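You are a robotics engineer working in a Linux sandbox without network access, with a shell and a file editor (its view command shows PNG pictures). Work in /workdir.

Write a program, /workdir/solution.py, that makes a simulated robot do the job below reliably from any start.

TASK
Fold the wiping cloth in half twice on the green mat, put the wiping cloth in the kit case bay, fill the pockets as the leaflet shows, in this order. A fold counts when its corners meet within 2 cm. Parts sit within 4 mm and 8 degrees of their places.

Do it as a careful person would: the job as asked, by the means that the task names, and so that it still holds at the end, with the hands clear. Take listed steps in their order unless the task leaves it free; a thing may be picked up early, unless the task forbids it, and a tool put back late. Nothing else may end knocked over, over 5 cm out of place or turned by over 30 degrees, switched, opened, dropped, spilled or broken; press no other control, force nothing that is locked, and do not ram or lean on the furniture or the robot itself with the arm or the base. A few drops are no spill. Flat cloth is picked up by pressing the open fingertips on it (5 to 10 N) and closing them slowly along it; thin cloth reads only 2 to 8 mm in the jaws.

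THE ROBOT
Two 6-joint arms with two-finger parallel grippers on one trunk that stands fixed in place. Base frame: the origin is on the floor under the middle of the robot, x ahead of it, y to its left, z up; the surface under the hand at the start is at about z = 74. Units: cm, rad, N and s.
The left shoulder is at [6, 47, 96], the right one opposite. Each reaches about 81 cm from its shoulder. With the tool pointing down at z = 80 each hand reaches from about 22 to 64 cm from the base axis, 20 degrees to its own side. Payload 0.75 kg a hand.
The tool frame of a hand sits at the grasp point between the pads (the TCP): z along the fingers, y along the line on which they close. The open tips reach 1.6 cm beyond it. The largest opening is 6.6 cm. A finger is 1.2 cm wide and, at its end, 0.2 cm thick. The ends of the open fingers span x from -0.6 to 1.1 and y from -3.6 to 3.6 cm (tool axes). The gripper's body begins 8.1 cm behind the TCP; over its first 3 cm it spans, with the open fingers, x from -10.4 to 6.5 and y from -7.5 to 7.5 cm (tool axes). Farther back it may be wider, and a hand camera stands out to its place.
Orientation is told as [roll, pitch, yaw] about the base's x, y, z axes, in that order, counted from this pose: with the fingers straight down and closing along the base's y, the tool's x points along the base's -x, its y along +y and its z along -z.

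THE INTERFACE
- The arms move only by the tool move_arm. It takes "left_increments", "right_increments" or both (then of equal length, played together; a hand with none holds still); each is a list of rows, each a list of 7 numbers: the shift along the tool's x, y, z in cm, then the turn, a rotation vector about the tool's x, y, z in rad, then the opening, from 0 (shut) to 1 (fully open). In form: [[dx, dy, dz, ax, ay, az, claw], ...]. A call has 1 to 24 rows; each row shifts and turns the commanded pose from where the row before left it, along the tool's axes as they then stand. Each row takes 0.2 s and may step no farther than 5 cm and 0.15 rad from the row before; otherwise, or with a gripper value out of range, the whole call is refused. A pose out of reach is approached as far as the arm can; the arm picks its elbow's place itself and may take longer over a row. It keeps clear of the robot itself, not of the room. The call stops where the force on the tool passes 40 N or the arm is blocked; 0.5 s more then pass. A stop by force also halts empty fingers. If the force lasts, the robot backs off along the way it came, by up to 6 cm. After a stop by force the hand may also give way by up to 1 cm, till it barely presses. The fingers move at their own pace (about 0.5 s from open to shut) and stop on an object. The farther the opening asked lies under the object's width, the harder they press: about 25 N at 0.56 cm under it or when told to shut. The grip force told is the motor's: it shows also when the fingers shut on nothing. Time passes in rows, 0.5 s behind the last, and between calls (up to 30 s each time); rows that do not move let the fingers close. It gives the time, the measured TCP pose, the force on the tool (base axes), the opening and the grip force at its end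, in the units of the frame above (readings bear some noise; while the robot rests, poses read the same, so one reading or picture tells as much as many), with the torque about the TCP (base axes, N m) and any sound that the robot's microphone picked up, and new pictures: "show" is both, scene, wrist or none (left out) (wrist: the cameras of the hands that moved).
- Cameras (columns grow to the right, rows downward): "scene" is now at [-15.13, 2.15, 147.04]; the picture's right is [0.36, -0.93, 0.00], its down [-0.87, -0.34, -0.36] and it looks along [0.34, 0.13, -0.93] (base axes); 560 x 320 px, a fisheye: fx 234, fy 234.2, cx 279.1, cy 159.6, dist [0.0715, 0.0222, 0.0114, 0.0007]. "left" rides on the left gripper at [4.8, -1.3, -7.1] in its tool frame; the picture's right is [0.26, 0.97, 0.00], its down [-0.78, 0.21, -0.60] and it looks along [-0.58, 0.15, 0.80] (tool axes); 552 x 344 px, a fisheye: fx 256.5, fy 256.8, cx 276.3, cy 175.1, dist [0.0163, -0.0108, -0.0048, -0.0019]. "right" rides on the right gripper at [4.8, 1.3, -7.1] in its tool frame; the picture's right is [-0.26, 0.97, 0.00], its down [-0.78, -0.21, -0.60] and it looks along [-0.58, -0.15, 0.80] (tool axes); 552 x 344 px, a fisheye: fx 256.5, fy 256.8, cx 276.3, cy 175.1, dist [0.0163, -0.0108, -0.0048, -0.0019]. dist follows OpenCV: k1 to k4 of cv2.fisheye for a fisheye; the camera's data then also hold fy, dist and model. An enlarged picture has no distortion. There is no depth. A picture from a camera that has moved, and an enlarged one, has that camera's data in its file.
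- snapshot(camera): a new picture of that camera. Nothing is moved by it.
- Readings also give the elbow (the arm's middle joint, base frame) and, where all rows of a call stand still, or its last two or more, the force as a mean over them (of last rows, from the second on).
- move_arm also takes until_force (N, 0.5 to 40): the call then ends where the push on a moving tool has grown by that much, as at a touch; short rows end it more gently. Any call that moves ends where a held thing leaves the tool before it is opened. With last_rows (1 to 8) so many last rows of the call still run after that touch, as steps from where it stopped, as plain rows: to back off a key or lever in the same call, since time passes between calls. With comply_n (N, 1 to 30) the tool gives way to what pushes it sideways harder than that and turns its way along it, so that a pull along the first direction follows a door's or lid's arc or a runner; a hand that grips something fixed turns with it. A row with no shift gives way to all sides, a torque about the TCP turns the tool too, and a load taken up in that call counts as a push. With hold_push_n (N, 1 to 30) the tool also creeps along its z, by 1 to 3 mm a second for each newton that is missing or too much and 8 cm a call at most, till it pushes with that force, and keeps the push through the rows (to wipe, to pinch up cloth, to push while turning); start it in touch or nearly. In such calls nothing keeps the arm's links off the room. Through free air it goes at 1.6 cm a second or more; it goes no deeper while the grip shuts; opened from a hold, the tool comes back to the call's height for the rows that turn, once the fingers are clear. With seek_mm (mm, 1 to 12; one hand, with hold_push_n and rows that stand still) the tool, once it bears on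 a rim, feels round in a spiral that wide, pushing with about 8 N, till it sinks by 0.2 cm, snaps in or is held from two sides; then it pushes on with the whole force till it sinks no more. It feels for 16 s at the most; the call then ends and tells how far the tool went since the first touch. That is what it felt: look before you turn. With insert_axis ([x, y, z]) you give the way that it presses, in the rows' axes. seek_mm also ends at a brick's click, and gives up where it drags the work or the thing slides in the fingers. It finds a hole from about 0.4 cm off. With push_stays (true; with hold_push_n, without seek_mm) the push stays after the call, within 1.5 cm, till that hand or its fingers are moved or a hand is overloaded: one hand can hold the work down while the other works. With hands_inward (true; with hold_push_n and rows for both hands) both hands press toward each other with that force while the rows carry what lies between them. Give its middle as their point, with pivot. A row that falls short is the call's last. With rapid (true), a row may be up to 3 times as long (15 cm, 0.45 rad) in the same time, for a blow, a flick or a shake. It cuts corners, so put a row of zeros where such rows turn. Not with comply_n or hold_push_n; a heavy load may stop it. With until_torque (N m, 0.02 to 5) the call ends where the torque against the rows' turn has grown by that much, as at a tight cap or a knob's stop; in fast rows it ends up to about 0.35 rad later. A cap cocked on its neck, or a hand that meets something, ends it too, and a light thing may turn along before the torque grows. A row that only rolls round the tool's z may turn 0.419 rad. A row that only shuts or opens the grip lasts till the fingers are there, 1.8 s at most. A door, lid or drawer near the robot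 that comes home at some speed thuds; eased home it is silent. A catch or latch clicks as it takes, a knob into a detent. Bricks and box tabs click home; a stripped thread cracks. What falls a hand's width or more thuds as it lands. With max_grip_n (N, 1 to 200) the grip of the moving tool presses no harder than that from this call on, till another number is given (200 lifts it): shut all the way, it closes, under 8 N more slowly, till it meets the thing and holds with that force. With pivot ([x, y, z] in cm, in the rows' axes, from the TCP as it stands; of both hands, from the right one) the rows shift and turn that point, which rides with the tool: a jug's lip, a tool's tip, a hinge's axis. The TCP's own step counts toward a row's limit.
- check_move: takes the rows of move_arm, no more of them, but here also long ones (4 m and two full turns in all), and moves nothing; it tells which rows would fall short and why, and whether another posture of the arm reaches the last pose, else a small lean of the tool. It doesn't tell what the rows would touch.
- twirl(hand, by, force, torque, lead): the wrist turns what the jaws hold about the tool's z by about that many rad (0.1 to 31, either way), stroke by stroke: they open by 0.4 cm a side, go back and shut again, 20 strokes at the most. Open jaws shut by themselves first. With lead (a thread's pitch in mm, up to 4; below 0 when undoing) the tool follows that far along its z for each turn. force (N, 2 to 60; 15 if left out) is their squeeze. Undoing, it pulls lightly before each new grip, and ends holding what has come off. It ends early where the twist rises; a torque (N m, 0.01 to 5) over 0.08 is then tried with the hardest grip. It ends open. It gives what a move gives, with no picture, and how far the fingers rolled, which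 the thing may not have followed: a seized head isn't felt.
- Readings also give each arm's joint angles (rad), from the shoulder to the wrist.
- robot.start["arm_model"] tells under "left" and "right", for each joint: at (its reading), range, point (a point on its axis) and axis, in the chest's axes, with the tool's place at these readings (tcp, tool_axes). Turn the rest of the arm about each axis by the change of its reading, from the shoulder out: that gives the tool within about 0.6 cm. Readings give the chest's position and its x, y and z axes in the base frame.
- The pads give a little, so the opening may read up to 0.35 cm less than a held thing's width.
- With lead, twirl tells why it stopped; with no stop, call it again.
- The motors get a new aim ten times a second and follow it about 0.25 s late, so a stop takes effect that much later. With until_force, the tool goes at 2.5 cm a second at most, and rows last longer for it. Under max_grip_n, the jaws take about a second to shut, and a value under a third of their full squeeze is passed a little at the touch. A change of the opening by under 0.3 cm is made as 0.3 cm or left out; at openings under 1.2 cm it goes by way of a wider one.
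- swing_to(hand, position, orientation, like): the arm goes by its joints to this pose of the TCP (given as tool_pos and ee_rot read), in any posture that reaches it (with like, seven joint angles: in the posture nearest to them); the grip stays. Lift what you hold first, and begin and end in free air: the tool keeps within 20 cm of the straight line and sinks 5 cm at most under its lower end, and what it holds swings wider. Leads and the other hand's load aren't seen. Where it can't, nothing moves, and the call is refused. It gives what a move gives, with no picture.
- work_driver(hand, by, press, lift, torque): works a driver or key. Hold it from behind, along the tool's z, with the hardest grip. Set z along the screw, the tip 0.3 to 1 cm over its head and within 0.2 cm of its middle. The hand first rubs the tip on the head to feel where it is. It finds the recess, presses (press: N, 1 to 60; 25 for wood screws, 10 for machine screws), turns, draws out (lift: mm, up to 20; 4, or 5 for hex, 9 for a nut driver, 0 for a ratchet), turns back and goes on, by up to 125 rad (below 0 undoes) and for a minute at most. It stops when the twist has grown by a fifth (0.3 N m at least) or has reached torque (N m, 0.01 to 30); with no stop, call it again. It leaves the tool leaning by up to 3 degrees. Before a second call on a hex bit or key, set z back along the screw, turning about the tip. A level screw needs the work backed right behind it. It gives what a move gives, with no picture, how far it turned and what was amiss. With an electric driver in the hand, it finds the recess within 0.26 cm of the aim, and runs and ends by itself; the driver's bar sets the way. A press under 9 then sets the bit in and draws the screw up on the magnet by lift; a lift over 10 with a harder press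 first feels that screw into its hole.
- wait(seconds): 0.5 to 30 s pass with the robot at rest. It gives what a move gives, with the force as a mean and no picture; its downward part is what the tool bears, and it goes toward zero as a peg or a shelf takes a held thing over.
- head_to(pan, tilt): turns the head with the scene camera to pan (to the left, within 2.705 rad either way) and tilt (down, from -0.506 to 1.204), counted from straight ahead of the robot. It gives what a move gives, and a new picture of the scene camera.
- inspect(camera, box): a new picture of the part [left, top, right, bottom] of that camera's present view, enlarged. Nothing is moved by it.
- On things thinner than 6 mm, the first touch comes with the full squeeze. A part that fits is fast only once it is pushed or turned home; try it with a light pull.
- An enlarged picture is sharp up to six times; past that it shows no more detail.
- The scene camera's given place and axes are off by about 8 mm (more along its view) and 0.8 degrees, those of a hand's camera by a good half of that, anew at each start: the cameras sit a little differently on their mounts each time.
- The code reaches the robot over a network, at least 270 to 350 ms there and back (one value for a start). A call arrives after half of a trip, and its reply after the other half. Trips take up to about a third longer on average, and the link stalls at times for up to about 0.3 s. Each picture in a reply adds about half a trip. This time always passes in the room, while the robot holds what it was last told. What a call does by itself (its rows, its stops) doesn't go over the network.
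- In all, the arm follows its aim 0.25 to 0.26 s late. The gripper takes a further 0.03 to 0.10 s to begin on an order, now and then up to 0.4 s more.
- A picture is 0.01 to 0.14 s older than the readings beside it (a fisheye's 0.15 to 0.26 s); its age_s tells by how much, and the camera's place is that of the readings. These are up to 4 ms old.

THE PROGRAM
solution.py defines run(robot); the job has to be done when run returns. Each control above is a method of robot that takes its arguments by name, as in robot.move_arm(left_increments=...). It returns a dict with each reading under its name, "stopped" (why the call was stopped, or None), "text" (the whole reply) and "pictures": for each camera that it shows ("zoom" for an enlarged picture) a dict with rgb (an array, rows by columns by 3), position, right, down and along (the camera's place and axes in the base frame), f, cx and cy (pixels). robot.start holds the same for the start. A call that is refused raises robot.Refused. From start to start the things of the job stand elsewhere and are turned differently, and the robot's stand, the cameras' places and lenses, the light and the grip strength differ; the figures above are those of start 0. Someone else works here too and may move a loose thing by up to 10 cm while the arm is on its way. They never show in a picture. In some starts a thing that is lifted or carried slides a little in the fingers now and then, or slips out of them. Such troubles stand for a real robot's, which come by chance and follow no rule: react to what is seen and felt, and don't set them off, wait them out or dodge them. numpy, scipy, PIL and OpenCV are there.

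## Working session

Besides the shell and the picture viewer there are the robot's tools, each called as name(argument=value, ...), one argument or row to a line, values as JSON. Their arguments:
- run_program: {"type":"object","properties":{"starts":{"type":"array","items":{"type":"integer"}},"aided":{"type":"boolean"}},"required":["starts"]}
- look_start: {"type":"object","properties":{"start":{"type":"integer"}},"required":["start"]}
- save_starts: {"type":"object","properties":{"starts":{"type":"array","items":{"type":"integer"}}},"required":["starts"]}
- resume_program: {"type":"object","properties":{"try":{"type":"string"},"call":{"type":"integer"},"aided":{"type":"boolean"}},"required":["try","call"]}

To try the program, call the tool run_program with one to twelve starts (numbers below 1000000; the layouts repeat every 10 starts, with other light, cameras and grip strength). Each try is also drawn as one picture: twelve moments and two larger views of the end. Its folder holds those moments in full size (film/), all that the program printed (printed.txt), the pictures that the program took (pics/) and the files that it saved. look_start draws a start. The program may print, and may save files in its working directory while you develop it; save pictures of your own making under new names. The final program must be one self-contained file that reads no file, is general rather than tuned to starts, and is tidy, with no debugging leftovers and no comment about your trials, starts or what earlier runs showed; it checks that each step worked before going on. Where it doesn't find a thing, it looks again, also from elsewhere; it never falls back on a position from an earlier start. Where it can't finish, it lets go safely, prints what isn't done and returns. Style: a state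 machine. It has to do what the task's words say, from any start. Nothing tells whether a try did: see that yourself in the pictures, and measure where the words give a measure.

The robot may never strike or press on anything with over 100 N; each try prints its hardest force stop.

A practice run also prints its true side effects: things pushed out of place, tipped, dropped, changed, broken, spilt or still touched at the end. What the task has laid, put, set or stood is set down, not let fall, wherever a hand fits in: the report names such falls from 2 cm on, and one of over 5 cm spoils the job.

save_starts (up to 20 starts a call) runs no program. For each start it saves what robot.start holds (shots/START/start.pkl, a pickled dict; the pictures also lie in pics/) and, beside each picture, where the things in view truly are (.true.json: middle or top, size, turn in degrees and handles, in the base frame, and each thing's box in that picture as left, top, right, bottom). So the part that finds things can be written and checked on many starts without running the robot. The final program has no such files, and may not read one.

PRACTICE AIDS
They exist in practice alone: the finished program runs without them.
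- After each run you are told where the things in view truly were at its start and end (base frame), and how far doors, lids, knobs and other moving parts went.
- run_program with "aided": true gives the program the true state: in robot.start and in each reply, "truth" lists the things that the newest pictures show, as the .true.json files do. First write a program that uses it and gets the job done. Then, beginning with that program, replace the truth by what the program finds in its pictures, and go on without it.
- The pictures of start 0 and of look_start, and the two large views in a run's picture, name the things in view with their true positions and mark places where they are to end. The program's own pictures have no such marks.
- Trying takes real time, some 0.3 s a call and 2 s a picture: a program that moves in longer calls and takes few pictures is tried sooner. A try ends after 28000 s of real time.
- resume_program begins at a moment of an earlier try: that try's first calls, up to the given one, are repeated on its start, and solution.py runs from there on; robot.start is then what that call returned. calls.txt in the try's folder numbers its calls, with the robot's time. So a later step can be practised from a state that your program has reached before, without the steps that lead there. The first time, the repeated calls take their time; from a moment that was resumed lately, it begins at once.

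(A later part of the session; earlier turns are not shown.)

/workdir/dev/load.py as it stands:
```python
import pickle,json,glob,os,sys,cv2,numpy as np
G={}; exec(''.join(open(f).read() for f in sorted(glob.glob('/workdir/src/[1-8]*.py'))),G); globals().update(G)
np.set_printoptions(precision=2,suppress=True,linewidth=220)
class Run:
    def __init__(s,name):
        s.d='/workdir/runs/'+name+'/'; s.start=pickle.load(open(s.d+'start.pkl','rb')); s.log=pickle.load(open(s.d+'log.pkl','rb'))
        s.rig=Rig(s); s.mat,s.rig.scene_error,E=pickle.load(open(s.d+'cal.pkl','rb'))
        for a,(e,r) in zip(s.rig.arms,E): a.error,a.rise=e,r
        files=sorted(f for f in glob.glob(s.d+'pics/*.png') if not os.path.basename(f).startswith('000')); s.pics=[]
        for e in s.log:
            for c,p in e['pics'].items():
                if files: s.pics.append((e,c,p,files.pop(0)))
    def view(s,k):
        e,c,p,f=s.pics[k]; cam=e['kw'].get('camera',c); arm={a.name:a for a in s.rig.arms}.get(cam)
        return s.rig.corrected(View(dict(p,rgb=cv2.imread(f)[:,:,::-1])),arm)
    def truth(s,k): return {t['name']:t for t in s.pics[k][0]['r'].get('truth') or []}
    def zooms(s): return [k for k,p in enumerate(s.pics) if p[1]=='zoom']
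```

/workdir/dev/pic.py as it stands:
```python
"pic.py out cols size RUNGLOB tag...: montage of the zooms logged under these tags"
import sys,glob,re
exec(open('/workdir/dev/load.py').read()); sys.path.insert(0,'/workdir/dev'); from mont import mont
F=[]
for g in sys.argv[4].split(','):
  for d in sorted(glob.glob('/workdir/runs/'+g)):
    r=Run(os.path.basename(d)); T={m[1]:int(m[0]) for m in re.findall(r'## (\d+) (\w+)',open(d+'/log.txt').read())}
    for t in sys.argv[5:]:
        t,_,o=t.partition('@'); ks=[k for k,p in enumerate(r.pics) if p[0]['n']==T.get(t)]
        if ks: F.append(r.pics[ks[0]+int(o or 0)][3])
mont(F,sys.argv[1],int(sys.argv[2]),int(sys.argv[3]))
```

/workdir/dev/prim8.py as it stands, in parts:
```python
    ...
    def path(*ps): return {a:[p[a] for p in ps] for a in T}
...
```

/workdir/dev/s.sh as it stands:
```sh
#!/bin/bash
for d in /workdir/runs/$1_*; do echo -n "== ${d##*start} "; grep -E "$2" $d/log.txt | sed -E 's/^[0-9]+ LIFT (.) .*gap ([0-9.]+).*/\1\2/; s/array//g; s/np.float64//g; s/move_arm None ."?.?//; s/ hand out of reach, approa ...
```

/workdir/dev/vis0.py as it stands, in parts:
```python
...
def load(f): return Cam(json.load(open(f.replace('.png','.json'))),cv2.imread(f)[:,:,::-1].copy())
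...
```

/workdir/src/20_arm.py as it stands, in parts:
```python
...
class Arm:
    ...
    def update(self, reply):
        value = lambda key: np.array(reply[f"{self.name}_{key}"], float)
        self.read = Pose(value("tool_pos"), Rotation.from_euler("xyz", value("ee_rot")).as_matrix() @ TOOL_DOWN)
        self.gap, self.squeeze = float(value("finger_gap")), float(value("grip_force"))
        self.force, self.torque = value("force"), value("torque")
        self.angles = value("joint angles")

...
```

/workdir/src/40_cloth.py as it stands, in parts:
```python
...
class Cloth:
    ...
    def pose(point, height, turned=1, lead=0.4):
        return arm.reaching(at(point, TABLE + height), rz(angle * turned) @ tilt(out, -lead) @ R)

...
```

View /workdir/view/a.png

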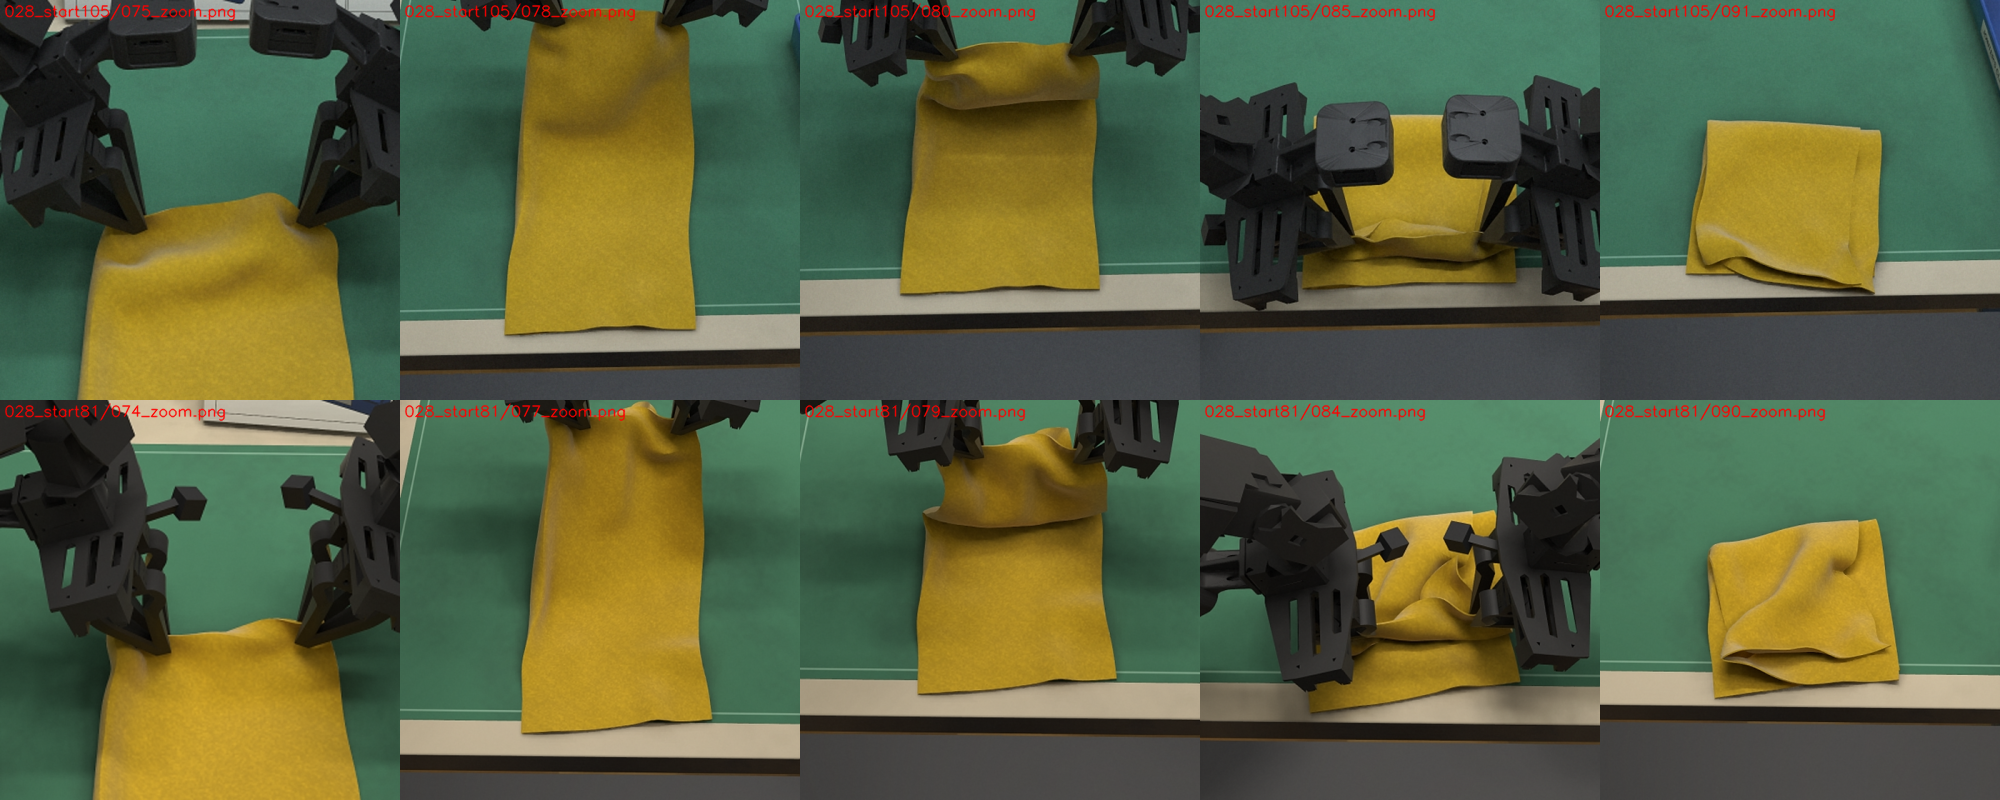

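```bash
cd /workdir; dev/s.sh 024 '!!|MISST|MISS3|depth [0-9]' 170 | cut -c1-700; python3 - <<'E'
exec(open('/workdir/dev/load.py').read())
import re
for d in sorted(glob.glob('/workdir/runs/024_*')):
    r=Run(os.path.basename(d)); a=r.rig.right; T={}
    for e in r.log:
        for t in e['r'].get('truth') or []: T[t['name']]=t
        if e['r'].get('stopped') and 'N' in e['r']['stopped'] and e['n']>70:
            a.update(e['r']); k=T['kit case']; P=a.pose
            print(d[-3:],e['n'],e['r']['stopped'][:70],'tip',a.tip,'x',P.R[:,0],'y',P.R[:,1],'z',P.R[:,2],'F',a.force,'case',k['centre'],k.get('turn_deg',k.get('turn')), k.get('yaw_deg'))
E
```

```text
== 401 MISST [[7.2, 0.6, 1.4], [0.6, 0.0, 0.1], [-0.6, -0.0, 0.1], [5.9, 0.7, 1.6]] pairs [1.3 1.1 6.7 6.6] diag [7.9 5.5] xy 7.8 0.01| !! 87 move_arm stopped in row 10 (right hand): the force on the tool passed its limit at 40 N (the readings are from after the stop); the commanded pose is now the measu|depth 5.127621309125446 0.0054325728570868695|MISS3 [[5.5, -1.2, 0.6], [2.2, 2.2, 0.1], [-2.2, -2.2, 0.1], [4.9, -0.4, 1.2]] pairs [1.2 6.3 4.7 7.4] diag [7.8 3.8] xy 7.8 0.25|
== 412 
== 425 MISST [[-1.1, 0.7, 1.1], [0.6, 0.1, 0.1], [-0.6, -0.1, 0.1], [-1.9, 0.3, 0.8]] pairs [1. 1.1 2. 1.6] diag [1.4 2.6] xy 2.5 0.01|depth 5.781813410658293 0.3697268995401023|MISS3 [[-6.2, -0.2, 0.7], [4.0, 1.0, 0.7], [-4.0, -1.0, 0.5], [-6.2, -0.5, 0.6]] pairs [ 0.3 8.4 10.3 2.2] diag [ 2.3 10.4] xy 10.4 0.23|
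== 436 MISST [[5.5, -0.1, 1.2], [0.5, 0.1, 0.1], [-0.5, -0.1, 0.4], [3.2, -0.4, 0.7]] pairs [2.4 1. 5.1 3.7] diag [6.1 2.8] xy 6.0 0.05| !! 87 move_arm stopped in row 5 (right hand): the force on the tool passed its limit at 40 N (the readings are from after the stop); the commanded pose is now the measur| !! 88 move_arm stopped in row 6 (right hand): the force on the tool passed its limit at 40 N (the readings are from after the stop); the commanded pose is now the measur|depth 6.416956104606771 1.379470025434592| !! 99 move_arm stopped in row 5 (right hand): the force on the tool passed its limit at 45 N (the readings are from after the stop); the commanded pose is now the measur|MISS3 [[5
== 449 
== 451  !! 59 move_arm stopped in row 3 (left hand): the held thing left the tool; the commanded pose is now the measured one []| !! 63 left (row 3: joint 6 at its end (1 is at the shoulder); short by 0.6 cm and 0.017 rad)']| !! 64 eft (row 4: the arm would meet the robot's body; short by 0.3 cm and 0.017 rad)"]|MISST [[7.8, 0.4, 1.0], [0.4, -0.0, 0.1], [-0.4, 0.0, 0.4], [-0.7, 1.5, 0.6]] pairs [8.6 0.8 7.5 1.5] diag [8.2 1.9] xy 8.5 -0.07| !! 88 move_arm stopped in row 5 (right hand): the force on the tool passed its limit at 40 N (the readings are from after the stop); the commanded pose is now the measur|depth 5.921508348392495 0.007760227391859618|MISS3 [[6.3, -2.7, 1.7], [2.5, 1.8, 0.7]
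== 503 MISST [[7.6, 0.3, 0.8], [0.4, 0.0, 0.1], [-0.4, -0.1, 0.1], [-1.7, 0.2, 0.3]] pairs [9.3 0.8 7.2 1.3] diag [8. 2.1] xy 9.3 -0.01|depth 5.78037166962461 3.385053960656771|MISS3 [[-2.0, -5.0, 0.9], [11.6, 4.3, 5.0], [-11.5, -4.3, 0.5], [-12.5, -3.9, 0.5]] pairs [10.6 25. 17. 1. ] diag [ 9.5 25.9] xy 25.5 0.3|
== 514 
== 527 MISST [[3.7, -0.0, 2.2], [0.4, 0.2, 0.1], [-0.4, -0.2, 0.3], [1.9, -0.1, 3.0]] pairs [1.9 0.8 3.9 3.6] diag [4.5 3.3] xy 4.0 -0.11|depth 6.246754102570971 5.498781529189529|MISS3 [[-7.7, -6.3, 1.7], [11.7, 2.0, 0.1], [-11.7, -2.0, 0.5], [-11.2, -3.7, 1.7]] pairs [ 4.3 23.7 21.2 2.1] diag [ 5.9 23.6] xy 23.7 0.27|
== 538 MISST [[3.5, 2.4, 2.0], [0.5, 0.1, 0.1], [-0.5, -0.1, 0.3], [-3.1, 3.9, 0.1]] pairs [7. 1. 4.2 4.7] diag [5. 5.3] xy 6.8 0.01|depth 6.0323850336421545 4.252901335825709|MISS3 [[-6.4, -3.6, 2.4], [10.6, 2.1, 0.4], [-10.6, -2.1, 0.5], [-10.3, -0.9, 0.5]] pairs [ 5.1 21.6 18. 1.2] diag [ 4.9 21.1] xy 21.6 0.29|
== 540 MISST [[1.7, 0.0, 1.7], [1.0, -0.0, 0.1], [-1.0, 0.0, 0.1], [0.7, 0.1, 1.0]] pairs [1.2 2. 1.7 1.9] diag [3.1 1. ] xy 2.7 0.01| !! 88 move_arm stopped in row 5 (right hand): the force on the tool passed its limit at 40 N (the readings are from after the stop); the commanded pose is now the measur| !! 89 right (row 7: joint 2 at its end (1 is at the shoulder); short by 0.1 cm and 0.0 rad)']| !! 90 right (row 1: joint 2 at its end (1 is at the shoulder); short by 0.5 cm and 0.0 rad)']| !! 91 right (row 1: joint 2 at its end (1 is at the shoulder); short by 0.5 cm and 0.0 rad)']|depth 6.503364004785266 5.86351683476181|MISS3 [[-9.1, -1.7, 0.6], [11.3, 0.2, 0.1], [-11.3, -0.2, 0.5], [-9.9
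== 552  !! 63 left (row 1: joint 6 at its end (1 is at the shoulder); short by 0.8 cm and 0.017 rad)']| !! 64 left (row 5: joint 6 at its end (1 is at the shoulder); short by 0.6 cm and 0.017 rad)']| !! 66 left (row 4: joint 6 at its end (1 is at the shoulder); short by 1.0 cm and 0.017 rad)']|MISST [[-0.1, 0.2, 0.7], [0.4, 0.0, 0.1], [-0.4, -0.0, 0.2], [-0.3, 0.2, 0.5]] pairs [0.3 0.7 0.8 0.4] diag [0.6 0.8] xy 0.7 0.01| !! 87 move_arm stopped in row 13 (right hand): the held thing left the tool; the commanded pose is now the measured one []|depth 5.295535564540163 3.4886805215908367|MISS3 [[-12.0, -3.2, 2.3], [11.6, 3.0, 1.9], [-11.6, -3.0, 0.5], [-12.1, -3.0, 1.3]] pairs [ 1. 23.9 24.4 0.
401 87 stopped in row 10 (right hand): the force on the tool passed its limit tip [ 49.5  -10.12  74.83] x [-0.94  0.35  0.01] y [0.33 0.88 0.34] z [ 0.11  0.32 -0.94] F [-4.  -3.4  0.6] case [46.9, -36.6, 76.0] None None
436 87 stopped in row 5 (right hand): the force on the tool passed its limit  tip [37.46 -7.92 74.75] x [-1.    0.08  0.01] y [0.08 0.97 0.21] z [ 0.01  0.21 -0.98] F [-1.9 -1.3  4.4] case [43.9, -32.8, 76.0] None None
436 88 stopped in row 6 (right hand): the force on the tool passed its limit  tip [37.89 -6.31 74.64] x [-1.    0.07 -0.  ] y [0.07 0.92 0.39] z [ 0.03  0.38 -0.92] F [-3.1 -0.7  1.4] case [43.9, -32.8, 76.0] None None
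436 99 stopped in row 5 (right hand): the force on the tool passed its limit  tip [ 39.64 -34.49  78.3 ] x [-1.    0.02 -0.04] y [0.01 0.95 0.32] z [ 0.04  0.32 -0.95] F [-1.7  1.3  3.7] case [48.0, -45.4, 76.0] None None
451 88 stopped in row 5 (right hand): the force on the tool passed its limit  tip [ 48.74 -11.27  74.86] x [-0.96  0.28  0.  ] y [0.27 0.94 0.21] z [ 0.06  0.21 -0.98] F [-4.8 -3.7  0.3] case [46.9, -36.6, 76.0] None None
540 88 stopped in row 5 (right hand): the force on the tool passed its limit  tip [57.86 -1.16 75.29] x [-0.83  0.17 -0.53] y [0.06 0.97 0.22] z [ 0.55  0.15 -0.82] F [ 0.9 -0.3  1. ] case [46.6, -25.3, 76.0] None None
```

```bash
cd /workdir; python3 - <<'E'
exec(open('/workdir/dev/load.py').read())
for nm in ('024_start436','024_start552'):
    r=Run(nm); a=r.rig.right; T={}
    for e in r.log:
        for t in e['r'].get('truth') or []: T[t['name']]=t
        if e['n']>=83 and e['name']=='move_arm':
            a.update(e['r']); print(e['n'],'tip',a.tip,'z',a.pose.R[:,2],'F',a.force,'gap',a.gap,'case',T['kit case']['centre'],(e['r']['stopped'] or '')[:60],e['kw'].get('hold_push_n'))
print(T['kit case'],T['kit case bay'])
E
python3 dev/pic.py view/a.png 5 400 '024_start436,024_start552' twisted lift3 half3 in3 bay
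```

```text
83 tip [37.21 -8.41 76.85] z [ 0.01  0.17 -0.99] F [0.3 0.3 2.3] gap 6.57 case [43.9, -32.8, 76.0]  None
84 tip [37.19 -8.54 75.68] z [ 0.01  0.17 -0.99] F [-1.8 -0.3  1.1] gap 6.57 case [43.9, -32.8, 76.0]  None
85 tip [37.2  -8.65 74.89] z [ 0.    0.16 -0.99] F [-0.5 -0.6  2.1] gap 6.57 case [43.9, -32.8, 76.0]  None
86 tip [37.23 -8.64 74.8 ] z [ 0.01  0.16 -0.99] F [-4.6 -3.2 11.7] gap 6.59 case [43.9, -32.8, 76.0]  10
87 tip [37.46 -7.92 74.75] z [ 0.01  0.21 -0.98] F [-1.9 -1.3  4.4] gap 4.24 case [43.9, -32.8, 76.0] stopped in row 5 (right hand): the force on the tool passed  10
88 tip [37.89 -6.31 74.64] z [ 0.03  0.38 -0.92] F [-3.1 -0.7  1.4] gap 1.56 case [43.9, -32.8, 76.0] stopped in row 6 (right hand): the force on the tool passed  10
89 tip [38.65 -4.66 75.1 ] z [ 0.05  0.41 -0.91] F [-2.7 -3.9  9.5] gap 0.3 case [43.9, -32.8, 76.0]  10
91 tip [37.44 -5.98 75.82] z [-0.01  0.34 -0.94] F [ 0.1  0.1 -3.3] gap 0.29 case [43.9, -32.8, 76.0]  None
93 tip [ 39.6  -17.59  80.6 ] z [ 0.01  0.4  -0.91] F [ 3.9  2.9 -3. ] gap 0.29 case [43.9, -32.8, 76.0]  None
94 tip [ 39.08 -17.98  80.17] z [-0.    0.4  -0.92] F [ 3.5  1.9 -1.7] gap 0.29 case [43.9, -32.8, 76.0]  None
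95 tip [ 38.96 -26.25  79.54] z [ 0.01  0.4  -0.92] F [ 3.3  3.5 -0.9] gap 0.29 case [45.2, -37.6, 76.0]  None
97 tip [ 38.97 -33.62  78.32] z [ 0.01  0.33 -0.94] F [ 1.  21.6  6.8] gap 0.32 case [47.2, -44.4, 76.0]  None
99 tip [ 39.64 -34.49  78.3 ] z [ 0.04  0.32 -0.95] F [-1.7  1.3  3.7] gap 0.27 case [48.0, -45.4, 76.0] stopped in row 5 (right hand): the force on the tool passed  None
100 tip [ 39.83 -36.3   78.27] z [ 0.05  0.33 -0.94] F [ 1.6  0.2 -0.1] gap 3.34 case [48.0, -45.3, 76.0]  None
101 tip [ 38.14 -38.79  87.07] z [-0.02  0.29 -0.96] F [-0.2  0.  -3.5] gap 3.34 case [48.0, -45.3, 76.0]  None
102 tip [ 25.38 -54.81 100.69] z [ 0.01  0.02 -1.  ] F [ 1.  -0.2 -2.8] gap 3.34 case [48.0, -45.3, 76.0]  None
83 tip [46.33 -8.19 76.71] z [-0.01  0.17 -0.99] F [2.1 1.1 1.1] gap 6.6 case [51.2, -32.4, 76.0]  None
84 tip [46.36 -8.37 75.68] z [-0.01  0.17 -0.99] F [-0.3  0.5  1.2] gap 6.6 case [51.2, -32.4, 76.0]  None
85 tip [46.48 -8.39 75.12] z [-0.01  0.17 -0.99] F [1.2 1.8 1.5] gap 6.6 case [51.2, -32.4, 76.0]  None
86 tip [46.49 -8.4  74.85] z [-0.01  0.17 -0.99] F [-7.5 -6.5 11.7] gap 6.6 case [51.2, -32.4, 76.0]  10
87 tip [46.53 -5.53 74.7 ] z [-0.02  0.44 -0.9 ] F [5.9 4.6 3.4] gap 0.56 case [51.2, -32.4, 76.0] stopped in row 13 (right hand): the held thing left the tool 10
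88 tip [46.54 -5.54 74.74] z [-0.02  0.44 -0.9 ] F [-3.2 -2.7  5. ] gap 0.58 case [51.2, -32.4, 76.0]  10
90 tip [45.99 -6.59 76.29] z [-0.04  0.36 -0.93] F [-1.  -1.  -2.6] gap 0.56 case [51.2, -32.4, 76.0]  None
92 tip [ 47.65 -17.07  80.7 ] z [-0.02  0.4  -0.91] F [6.  2.7 0.4] gap 0.72 case [51.2, -32.4, 76.0]  None
93 tip [ 47.65 -17.79  80.35] z [-0.01  0.4  -0.92] F [3.  1.9 0. ] gap 0.64 case [51.2, -32.4, 76.0]  None
94 tip [ 47.68 -17.84  80.33] z [-0.01  0.4  -0.92] F [1.4 1.3 0.6] gap 0.64 case [51.2, -32.4, 76.0]  None
95 tip [ 47.72 -17.95  80.26] z [-0.01  0.39 -0.92] F [0.2 0.3 1.3] gap 0.64 case [51.2, -32.4, 76.0]  None
96 tip [ 47.65 -26.22  78.33] z [-0.04  0.38 -0.92] F [4.5 1.1 0. ] gap 0.64 case [51.2, -32.4, 76.0]  None
98 tip [ 48.71 -36.7   77.98] z [-0.01  0.3  -0.95] F [ 3.4  1.1 -2. ] gap 0.56 case [51.2, -32.4, 76.0]  None
100 tip [ 48.93 -36.99  76.52] z [ 0.01  0.3  -0.95] F [1.2 0.8 1.2] gap 0.56 case [51.2, -32.4, 76.0]  None
101 tip [ 48.9  -38.7   76.43] z [ 0.    0.3  -0.95] F [-0.6  0.9  0.7] gap 3.44 case [51.2, -32.4, 76.0]  None
102 tip [ 47.96 -39.9   86.24] z [-0.05  0.29 -0.95] F [-0.2 -0.7 -3.5] gap 3.44 case [51.2, -32.4, 76.0]  None
103 tip [ 25.54 -55.03 101.46] z [ 0.03  0.01 -1.  ] F [ 3.8 -1.3  0.8] gap 3.44 case [51.2, -32.4, 76.0]  None
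{'name': 'kit case', 'centre': [51.2, -32.4, 76.0], 'size': [25.6, 32.4, 4.0], 'yaw': -87.0, 'tilt': 0, 'foot_top_z': [74.0, 78.0]} {'name': 'kit case bay', 'top': [45.3, -32.7, 74.4], 'size': [24.4, 19.4], 'yaw': -87.0}
```

View /workdir/view/a.png

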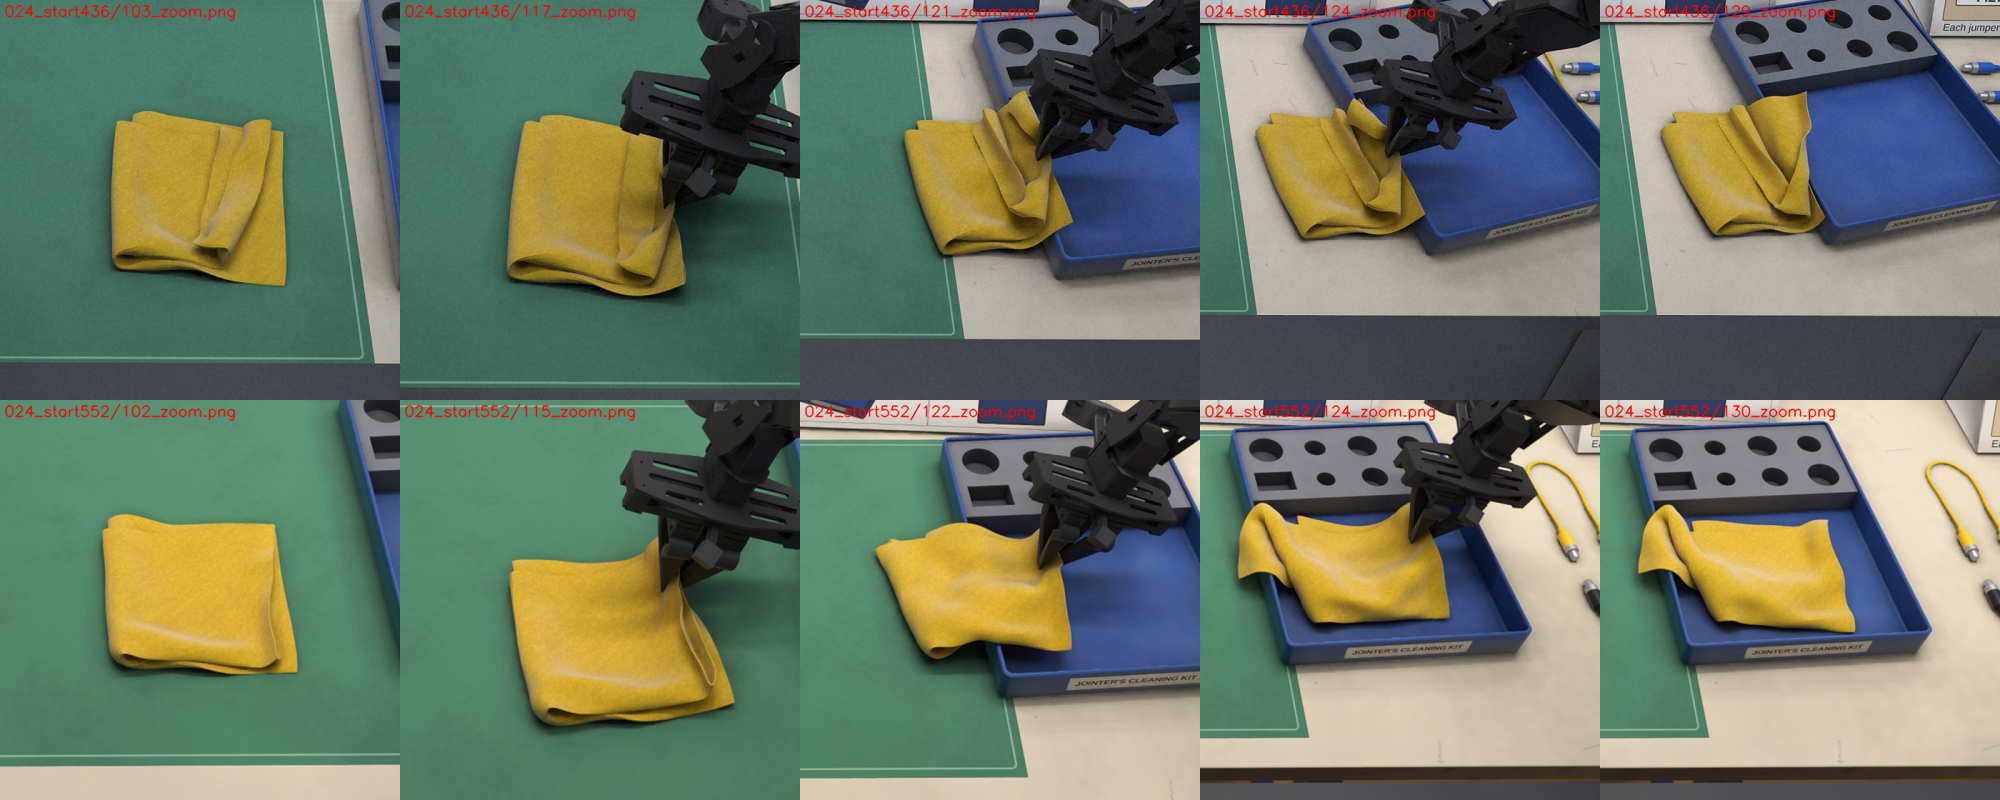

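```bash
cd /workdir; ls; ls src dev; wc -l src/* dev/*.py; cat src/10_geom.py src/20_arm.py
```

```text
__pycache__
dev
pics
runs
shots
solution.py
src
start0
view
dev:
a1.py
a2.py
a3.py
a4.py
an6.py
base.py
build.sh
cal.pkl
common.py
dry.py
e1.py
e10.py
e11.py
e12.py
e13.py
e14.py
e15.py
e16.py
e17.py
e18.py
e19.py
e2.py
e20.py
e3.py
e4.py
e5.py
e6.py
e7.py
e8.py
e9.py
f1.py
g1.py
k.py
kin.py
load.py
mont.py
off.py
overview.py
pic.py
prim.py
prim2.py
prim3.py
prim4.py
prim5.py
prim6.py
prim7.py
prim8.py
res.py
s.sh
spy.py
sum.sh
t_cal.py
vis0.py
xlib.py

src:
10_geom.py
20_arm.py
30_mat.py
40_cloth.py
   136 src/10_geom.py
   201 src/20_arm.py
   144 src/30_mat.py
   235 src/40_cloth.py
    14 dev/a1.py
    20 dev/a2.py
     9 dev/a3.py
    36 dev/a4.py
    12 dev/an6.py
    42 dev/base.py
    35 dev/common.py
    20 dev/dry.py
    26 dev/e1.py
    61 dev/e10.py
    72 dev/e11.py
    34 dev/e12.py
    25 dev/e13.py
    26 dev/e14.py
     5 dev/e15.py
    13 dev/e16.py
    15 dev/e17.py
    17 dev/e18.py
    20 dev/e19.py
    52 dev/e2.py
    17 dev/e20.py
    60 dev/e3.py
    44 dev/e4.py
    38 dev/e5.py
    37 dev/e6.py
    59 dev/e7.py
    71 dev/e8.py
    36 dev/e9.py
     7 dev/f1.py
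    13 dev/g1.py
    27 dev/k.py
    22 dev/kin.py
    17 dev/load.py
    14 dev/mont.py
    15 dev/off.py
    23 dev/overview.py
    11 dev/pic.py
    52 dev/prim.py
    74 dev/prim2.py
    62 dev/prim3.py
    18 dev/prim4.py
    40 dev/prim5.py
    38 dev/prim6.py
    68 dev/prim7.py
    73 dev/prim8.py
     7 dev/res.py
    35 dev/spy.py
    15 dev/t_cal.py
    57 dev/vis0.py
    74 dev/xlib.py
  2394 total
import copy
from collections import namedtuple

import cv2
import numpy as np
from scipy import ndimage
from scipy.optimize import least_squares
from scipy.spatial.transform import Rotation

# Lengths are in cm and angles in rad. The work frame is the base frame with the table top at TABLE.
TABLE = 74.0
MAT_SIDE = 44.0
AHEAD, LEFT, UP = np.eye(3)
STILL = np.zeros(3)
TOOL_DOWN = np.diag([-1.0, 1.0, -1.0])
FULL_GAP = 6.6
TIP = 1.6


class Trouble(Exception):
    """A step cannot be done."""


# ---------------------------------------------------------------- geometry

Pose = namedtuple("Pose", "p R")


def turn(vector):
    return Rotation.from_rotvec(vector).as_matrix()


def turn_of(matrix):
    return Rotation.from_matrix(matrix).as_rotvec()


def ry(angle):
    c, s = np.cos(angle), np.sin(angle)
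    return np.array([[c, 0, s], [0, 1, 0], [-s, 0, c]])


def rz(angle):
    c, s = np.cos(angle), np.sin(angle)
    return np.array([[c, -s, 0], [s, c, 0], [0, 0, 1]])


def norm(vector):
    return np.linalg.norm(vector, axis=-1)


def unit(vector):
    return np.asarray(vector, float) / (norm(vector)[..., None] + 1e-12)


def at(point, z):
    """The point at another height."""
    return np.array([point[0], point[1], z], float)


def heading(vector):
    return np.arctan2(vector[1], vector[0])


def toward(angle):
    return np.array([np.cos(angle), np.sin(angle), 0.0])


def left_of(direction):
    return np.cross(UP, direction)


def tilt(direction, angle):
    """The turn that swings a downward tool's fingertips toward this level direction."""
    return turn(np.cross(direction, UP) * angle)


def tipped(tip, R):
    """The pose that has its fingertips at this point."""
    return Pose(tip - R[:, 2] * TIP, R)


def raised(pose, height):
    return Pose(pose.p + UP * height, pose.R)


def wrap(angle, period=2 * np.pi):
    return (angle + period / 2) % period - period / 2


class View:
    """A picture with its camera, fisheye or pinhole."""

    def __init__(self, picture):
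        self.rgb = np.asarray(picture["rgb"], np.float32)
        u, _, v = np.linalg.svd(np.array([picture["right"], picture["down"], picture["along"]], float).T)
        self.told = self.pose = Pose(np.array(picture["position"], float), u @ v)
        self.focal = np.array([picture["f"], picture.get("fy", picture["f"])], float)
        self.centre = np.array([picture["cx"], picture["cy"]], float)
        self.dist = picture.get("dist")

    def placed(self, pose):
        other = copy.copy(self)
        other.pose = pose
        return other

    def stretch(self, angle):
        square, k = angle * angle, self.dist
        return 1 + square * (k[0] + square * (k[1] + square * (k[2] + square * k[3])))

    def project(self, points):
        d = (np.asarray(points, float) - self.pose.p) @ self.pose.R
        if self.dist is None:
            return self.centre + self.focal * d[..., :2] / np.maximum(d[..., 2:], 1e-3)
        radius = np.hypot(d[..., 0], d[..., 1]) + 1e-12
        angle = np.minimum(np.arctan2(radius, d[..., 2]), 1.45)
        return self.centre + self.focal * d[..., :2] * (angle * self.stretch(angle) / radius)[..., None]

    def ray(self, pixels):
        m = (np.asarray(pixels, float) - self.centre) / self.focal
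        if self.dist is None:
            d = np.concatenate([m, np.ones_like(m[..., :1])], -1)
        else:
            angle = bent = norm(m) + 1e-12
            for _ in range(12):
                angle = bent / self.stretch(np.minimum(angle, 1.45))
            d = np.concatenate([m * (np.sin(angle) / bent)[..., None], np.cos(angle)[..., None]], -1)
        return unit(d) @ self.pose.R.T

    def hit(self, pixels, z):
        """Where the rays of these pixels meet the level z."""
        d = self.ray(pixels)
        return self.pose.p + d * (z - self.pose.p[2]) / np.minimum(d[..., 2:], -1e-3)


def sample(image, pixels, outside=0.0):
    return ndimage.map_coordinates(image, [pixels[..., 1], pixels[..., 0]], order=1, cval=outside)


# ---------------------------------------------------------------- arms

class Arm:
    """Kinematics of one arm, and the error between its readings and its true pose."""

    UPPER, FORE, HAND = np.array([6.0, 0.0, 30.0]), 30.0, 19.97
    # Spread of the error: camera shift and turn on its mount, then the six joints' offsets.
    SPREAD = np.array([0.5] * 3 + [0.008] * 3 + [0.02] * 3 + [0.04] * 3)

    def __init__(self, name, start):
        self.name = name
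        self.side = 1 if name == "left" else -1
        self.shoulder = np.array([6.0, 47.0 * self.side, 96.0])
        self.error = np.zeros(12)
        self.rise = 0.0
        self.update(start)
        self.aim = self.read.R
        self.opening = FULL_GAP if self.gap > FULL_GAP - 0.3 else self.gap
        self.whole = View(start["pictures"][name])
        camera = self.whole.told
        self.mount = Pose(self.read.R.T @ (camera.p - self.read.p), self.read.R.T @ camera.R)

    def update(self, reply):
        value = lambda key: np.array(reply[f"{self.name}_{key}"], float)
        self.read = Pose(value("tool_pos"), Rotation.from_euler("xyz", value("ee_rot")).as_matrix() @ TOOL_DOWN)
        self.gap, self.squeeze = float(value("finger_gap")), float(value("grip_force"))
        self.force, self.torque = value("force"), value("torque")
        self.angles = value("joint angles")

    def forward(self, q):
        upper = rz(q[0]) @ ry(q[1])
        fore = upper @ ry(q[2])
        tool = fore @ rz(q[3]) @ ry(q[4]) @ rz(q[5])
        return Pose(self.shoulder + upper @ self.UPPER + fore[:, 2] * self.FORE + tool[:, 2] * self.HAND, tool)

    def inverse(self, pose):
        wrist = pose.p - pose.R[:, 2] * self.HAND - self.shoulder
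        upper, offset = norm(self.UPPER), np.arctan2(self.UPPER[0], self.UPPER[2])
        bend = np.arccos(np.clip((wrist @ wrist - upper ** 2 - self.FORE ** 2) / (2 * upper * self.FORE), -1, 1))
        lean = np.arctan2(norm(wrist[:2]), wrist[2]) - np.arctan2(self.FORE * np.sin(bend),
                                                                  upper + self.FORE * np.cos(bend))
        m = (rz(heading(wrist)) @ ry(lean + bend)).T @ pose.R
        return np.array([heading(wrist), lean - offset, bend + offset, np.arctan2(m[1, 2], m[0, 2]),
                         np.arccos(np.clip(m[2, 2], -1, 1)), np.arctan2(m[2, 1], -m[2, 0])])

    def true_of(self, read):
        pose = self.forward(self.inverse(read) + self.error[6:])
        return Pose(pose.p + UP * self.rise, pose.R)

    def reading_of(self, pose):
        """The reading that the arm gives when it truly is at this pose."""
        read = pose
        for _ in range(3):
            true, model = self.true_of(read), self.forward(self.inverse(read))
            read = Pose(pose.p - true.p + model.p, pose.R @ true.R.T @ model.R)
        return read

    @property
    def pose(self):
        return self.true_of(self.read)

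    def tool_in(self, view):
        """The true pose of the tool when its camera took this view."""
        R = view.told.R @ self.mount.R.T
        return self.true_of(Pose(view.told.p - R @ self.mount.p, R))

    def camera_at(self, tool):
        return Pose(tool.p + tool.R @ (self.mount.p + self.error[:3]), tool.R @ turn(self.error[3:6]) @ self.mount.R)

    def bearing(self, point):
        return heading(point - self.shoulder)

    @property
    def tip(self):
        pose = self.pose
        return pose.p + pose.R[:, 2] * TIP

    def reaches(self, pose):
        return norm(pose.p - pose.R[:, 2] * self.HAND - self.shoulder) < 59.3 and self.inverse(pose)[1] < 1.17

    def lean_for(self, tips, R, direction, least=0.0):
        """The least lean toward this direction with which the fingertips reach all these points."""
        for lean in np.arange(least, 1.2, 0.02):
            if all(self.reaches(tipped(tip, tilt(direction, lean) @ R)) for tip in tips):
                return lean
        raise Trouble(f"the {self.name} hand cannot reach {np.round(tips[0])}")

    def reaching(self, tip, R):
        """The pose with the fingertips at this point, leaned outward from R as far as the reach needs."""
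        out, closing = toward(self.bearing(tip)), unit(at(R[:, 1], 0))
        direction = unit(out - 0.5 * closing * (out @ closing))
        return tipped(tip, tilt(direction, self.lean_for([tip], R, direction)) @ R)

    def upright(self, point, yaw, least=0.0):
        """The pose at this point with the tool turned by yaw and pointing down as nearly as it can."""
        point, R = np.asarray(point, float), rz(yaw) @ TOOL_DOWN
        out = toward(self.bearing(point))
        return Pose(point, tilt(out, self.lean_for([point - UP * TIP], R, out, least)) @ R)


class Rig:
    """The robot: moves in the work frame and corrected pictures."""

    def __init__(self, robot):
        self.robot = robot
        self.left, self.right = self.arms = [Arm(name, robot.start) for name in ("left", "right")]
        self.scene_error = np.zeros(6)
        self.scene = View(robot.start["pictures"]["scene"])
        self.stopped = None

    def call(self, name, **arguments):
        reply = getattr(self.robot, name)(**arguments)
        if "left_tool_pos" in reply:
            for arm in self.arms:
                arm.update(reply)
        return reply

    def play(self, rows, **options):
        """Runs rows that are given in the base frame as (shift, turn, opening). True if all of them ran."""
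        count = max(len(each) for each in rows.values())
        for first in range(0, count, 24):
            increments, aims = {}, {}
            for arm, each in rows.items():
                each = each + [(STILL, STILL, each[-1][2])] * (count - len(each))
                R, out = arm.aim, []
                for shift, spin, opening in each[first:first + 24]:
                    out.append([float(v) for v in (*(R.T @ shift), *(R.T @ spin), opening / FULL_GAP)])
                    R = turn(spin) @ R
                increments[arm.name + "_increments"], aims[arm] = out, (R, opening)
            reply = self.call("move_arm", **increments, **options)
            short = "out of reach" in reply["text"]
            self.stopped = reply["stopped"] or ("out of reach" if short else None)
            for arm, (R, opening) in aims.items():
                arm.aim, arm.opening = arm.read.R if self.stopped else R, opening
            if self.stopped:
                return False
        return True

    def move(self, paths, step=4.0, still=0, opening=None, **options):
        """Takes each arm through its poses, in step, starting from where it is measured to be."""
        rows = {arm: [] for arm in paths}
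        last = {arm: arm.read for arm in paths}
        gaps = {arm: arm.opening if opening is None else opening for arm in paths}
        for index in range(max(len(path) for path in paths.values())):
            legs = {}
            for arm, path in paths.items():
                goal = arm.reading_of(path[min(index, len(path) - 1)])
                legs[arm], last[arm] = (goal.p - last[arm].p, turn_of(goal.R @ last[arm].R.T)), goal
            count = int(max(max(norm(shift) / step, norm(spin) / 0.14) for shift, spin in legs.values())) + 1
            for arm, (shift, spin) in legs.items():
                rows[arm] += [(shift / count, spin / count, gaps[arm])] * count
        for arm in paths:
            rows[arm] += [(STILL, STILL, gaps[arm])] * still
        return self.play(rows, **options)

    def settle(self, goals, tolerance=0.15, tries=3):
        """Corrects the arms until they rest at their goals."""
        for _ in range(tries):
            off = {arm: [goal] for arm, goal in goals.items()
                   if norm(goal.p - arm.pose.p) > tolerance
                   or norm(turn_of(goal.R @ arm.pose.R.T)) > tolerance / 15}
            if not off or not self.move(off, still=2):
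                break

    def follow(self, plans, **options):
        """Plays each arm's (pose, opening) steps as they stand, from wherever it is."""
        rows = {}
        for arm, plan in plans.items():
            reads = [arm.reading_of(pose) for pose, _ in plan]
            rows[arm] = [(b.p - a.p, turn_of(b.R @ a.R.T), opening)
                         for a, b, (_, opening) in zip(reads, reads[1:], plan[1:])]
        return self.play(rows, **options)

    def grip(self, arms, openings, **options):
        """Steps the fingers through these openings while the arms stand still."""
        return self.play({arm: [(STILL, STILL, gap) for gap in openings] for arm in arms}, **options)

    def corrected(self, view, arm=None):
        if arm:
            return view.placed(arm.camera_at(arm.tool_in(view)))
        p, R = view.told
        return view.placed(Pose(p + R @ self.scene_error[:3], R @ turn(self.scene_error[3:])))

    def snapshot(self, arm=None):
        name = arm.name if arm else "scene"
        return self.corrected(View(self.call("snapshot", camera=name)["pictures"][name]), arm)

    def aim_head(self, pan, tilt):
        self.scene = View(self.call("head_to", pan=pan, tilt=tilt)["pictures"]["scene"])

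    def zoom(self, points, arm=None):
        """An enlarged picture of these points, from the scene camera or from an arm's."""
        whole = arm.whole.placed(arm.camera_at(arm.pose)) if arm else self.corrected(self.scene)
        pixels = whole.project(points)
        size = np.array(whole.rgb.shape[1::-1]) - 1
        low = np.clip(pixels.min(0), 0, size - 40)
        high = np.clip(pixels.max(0), low + 40, size)
        reply = self.call("inspect", camera=arm.name if arm else "scene", box=[int(v) for v in (*low, *high)])
        return self.corrected(View(reply["pictures"]["zoom"]), arm)
```

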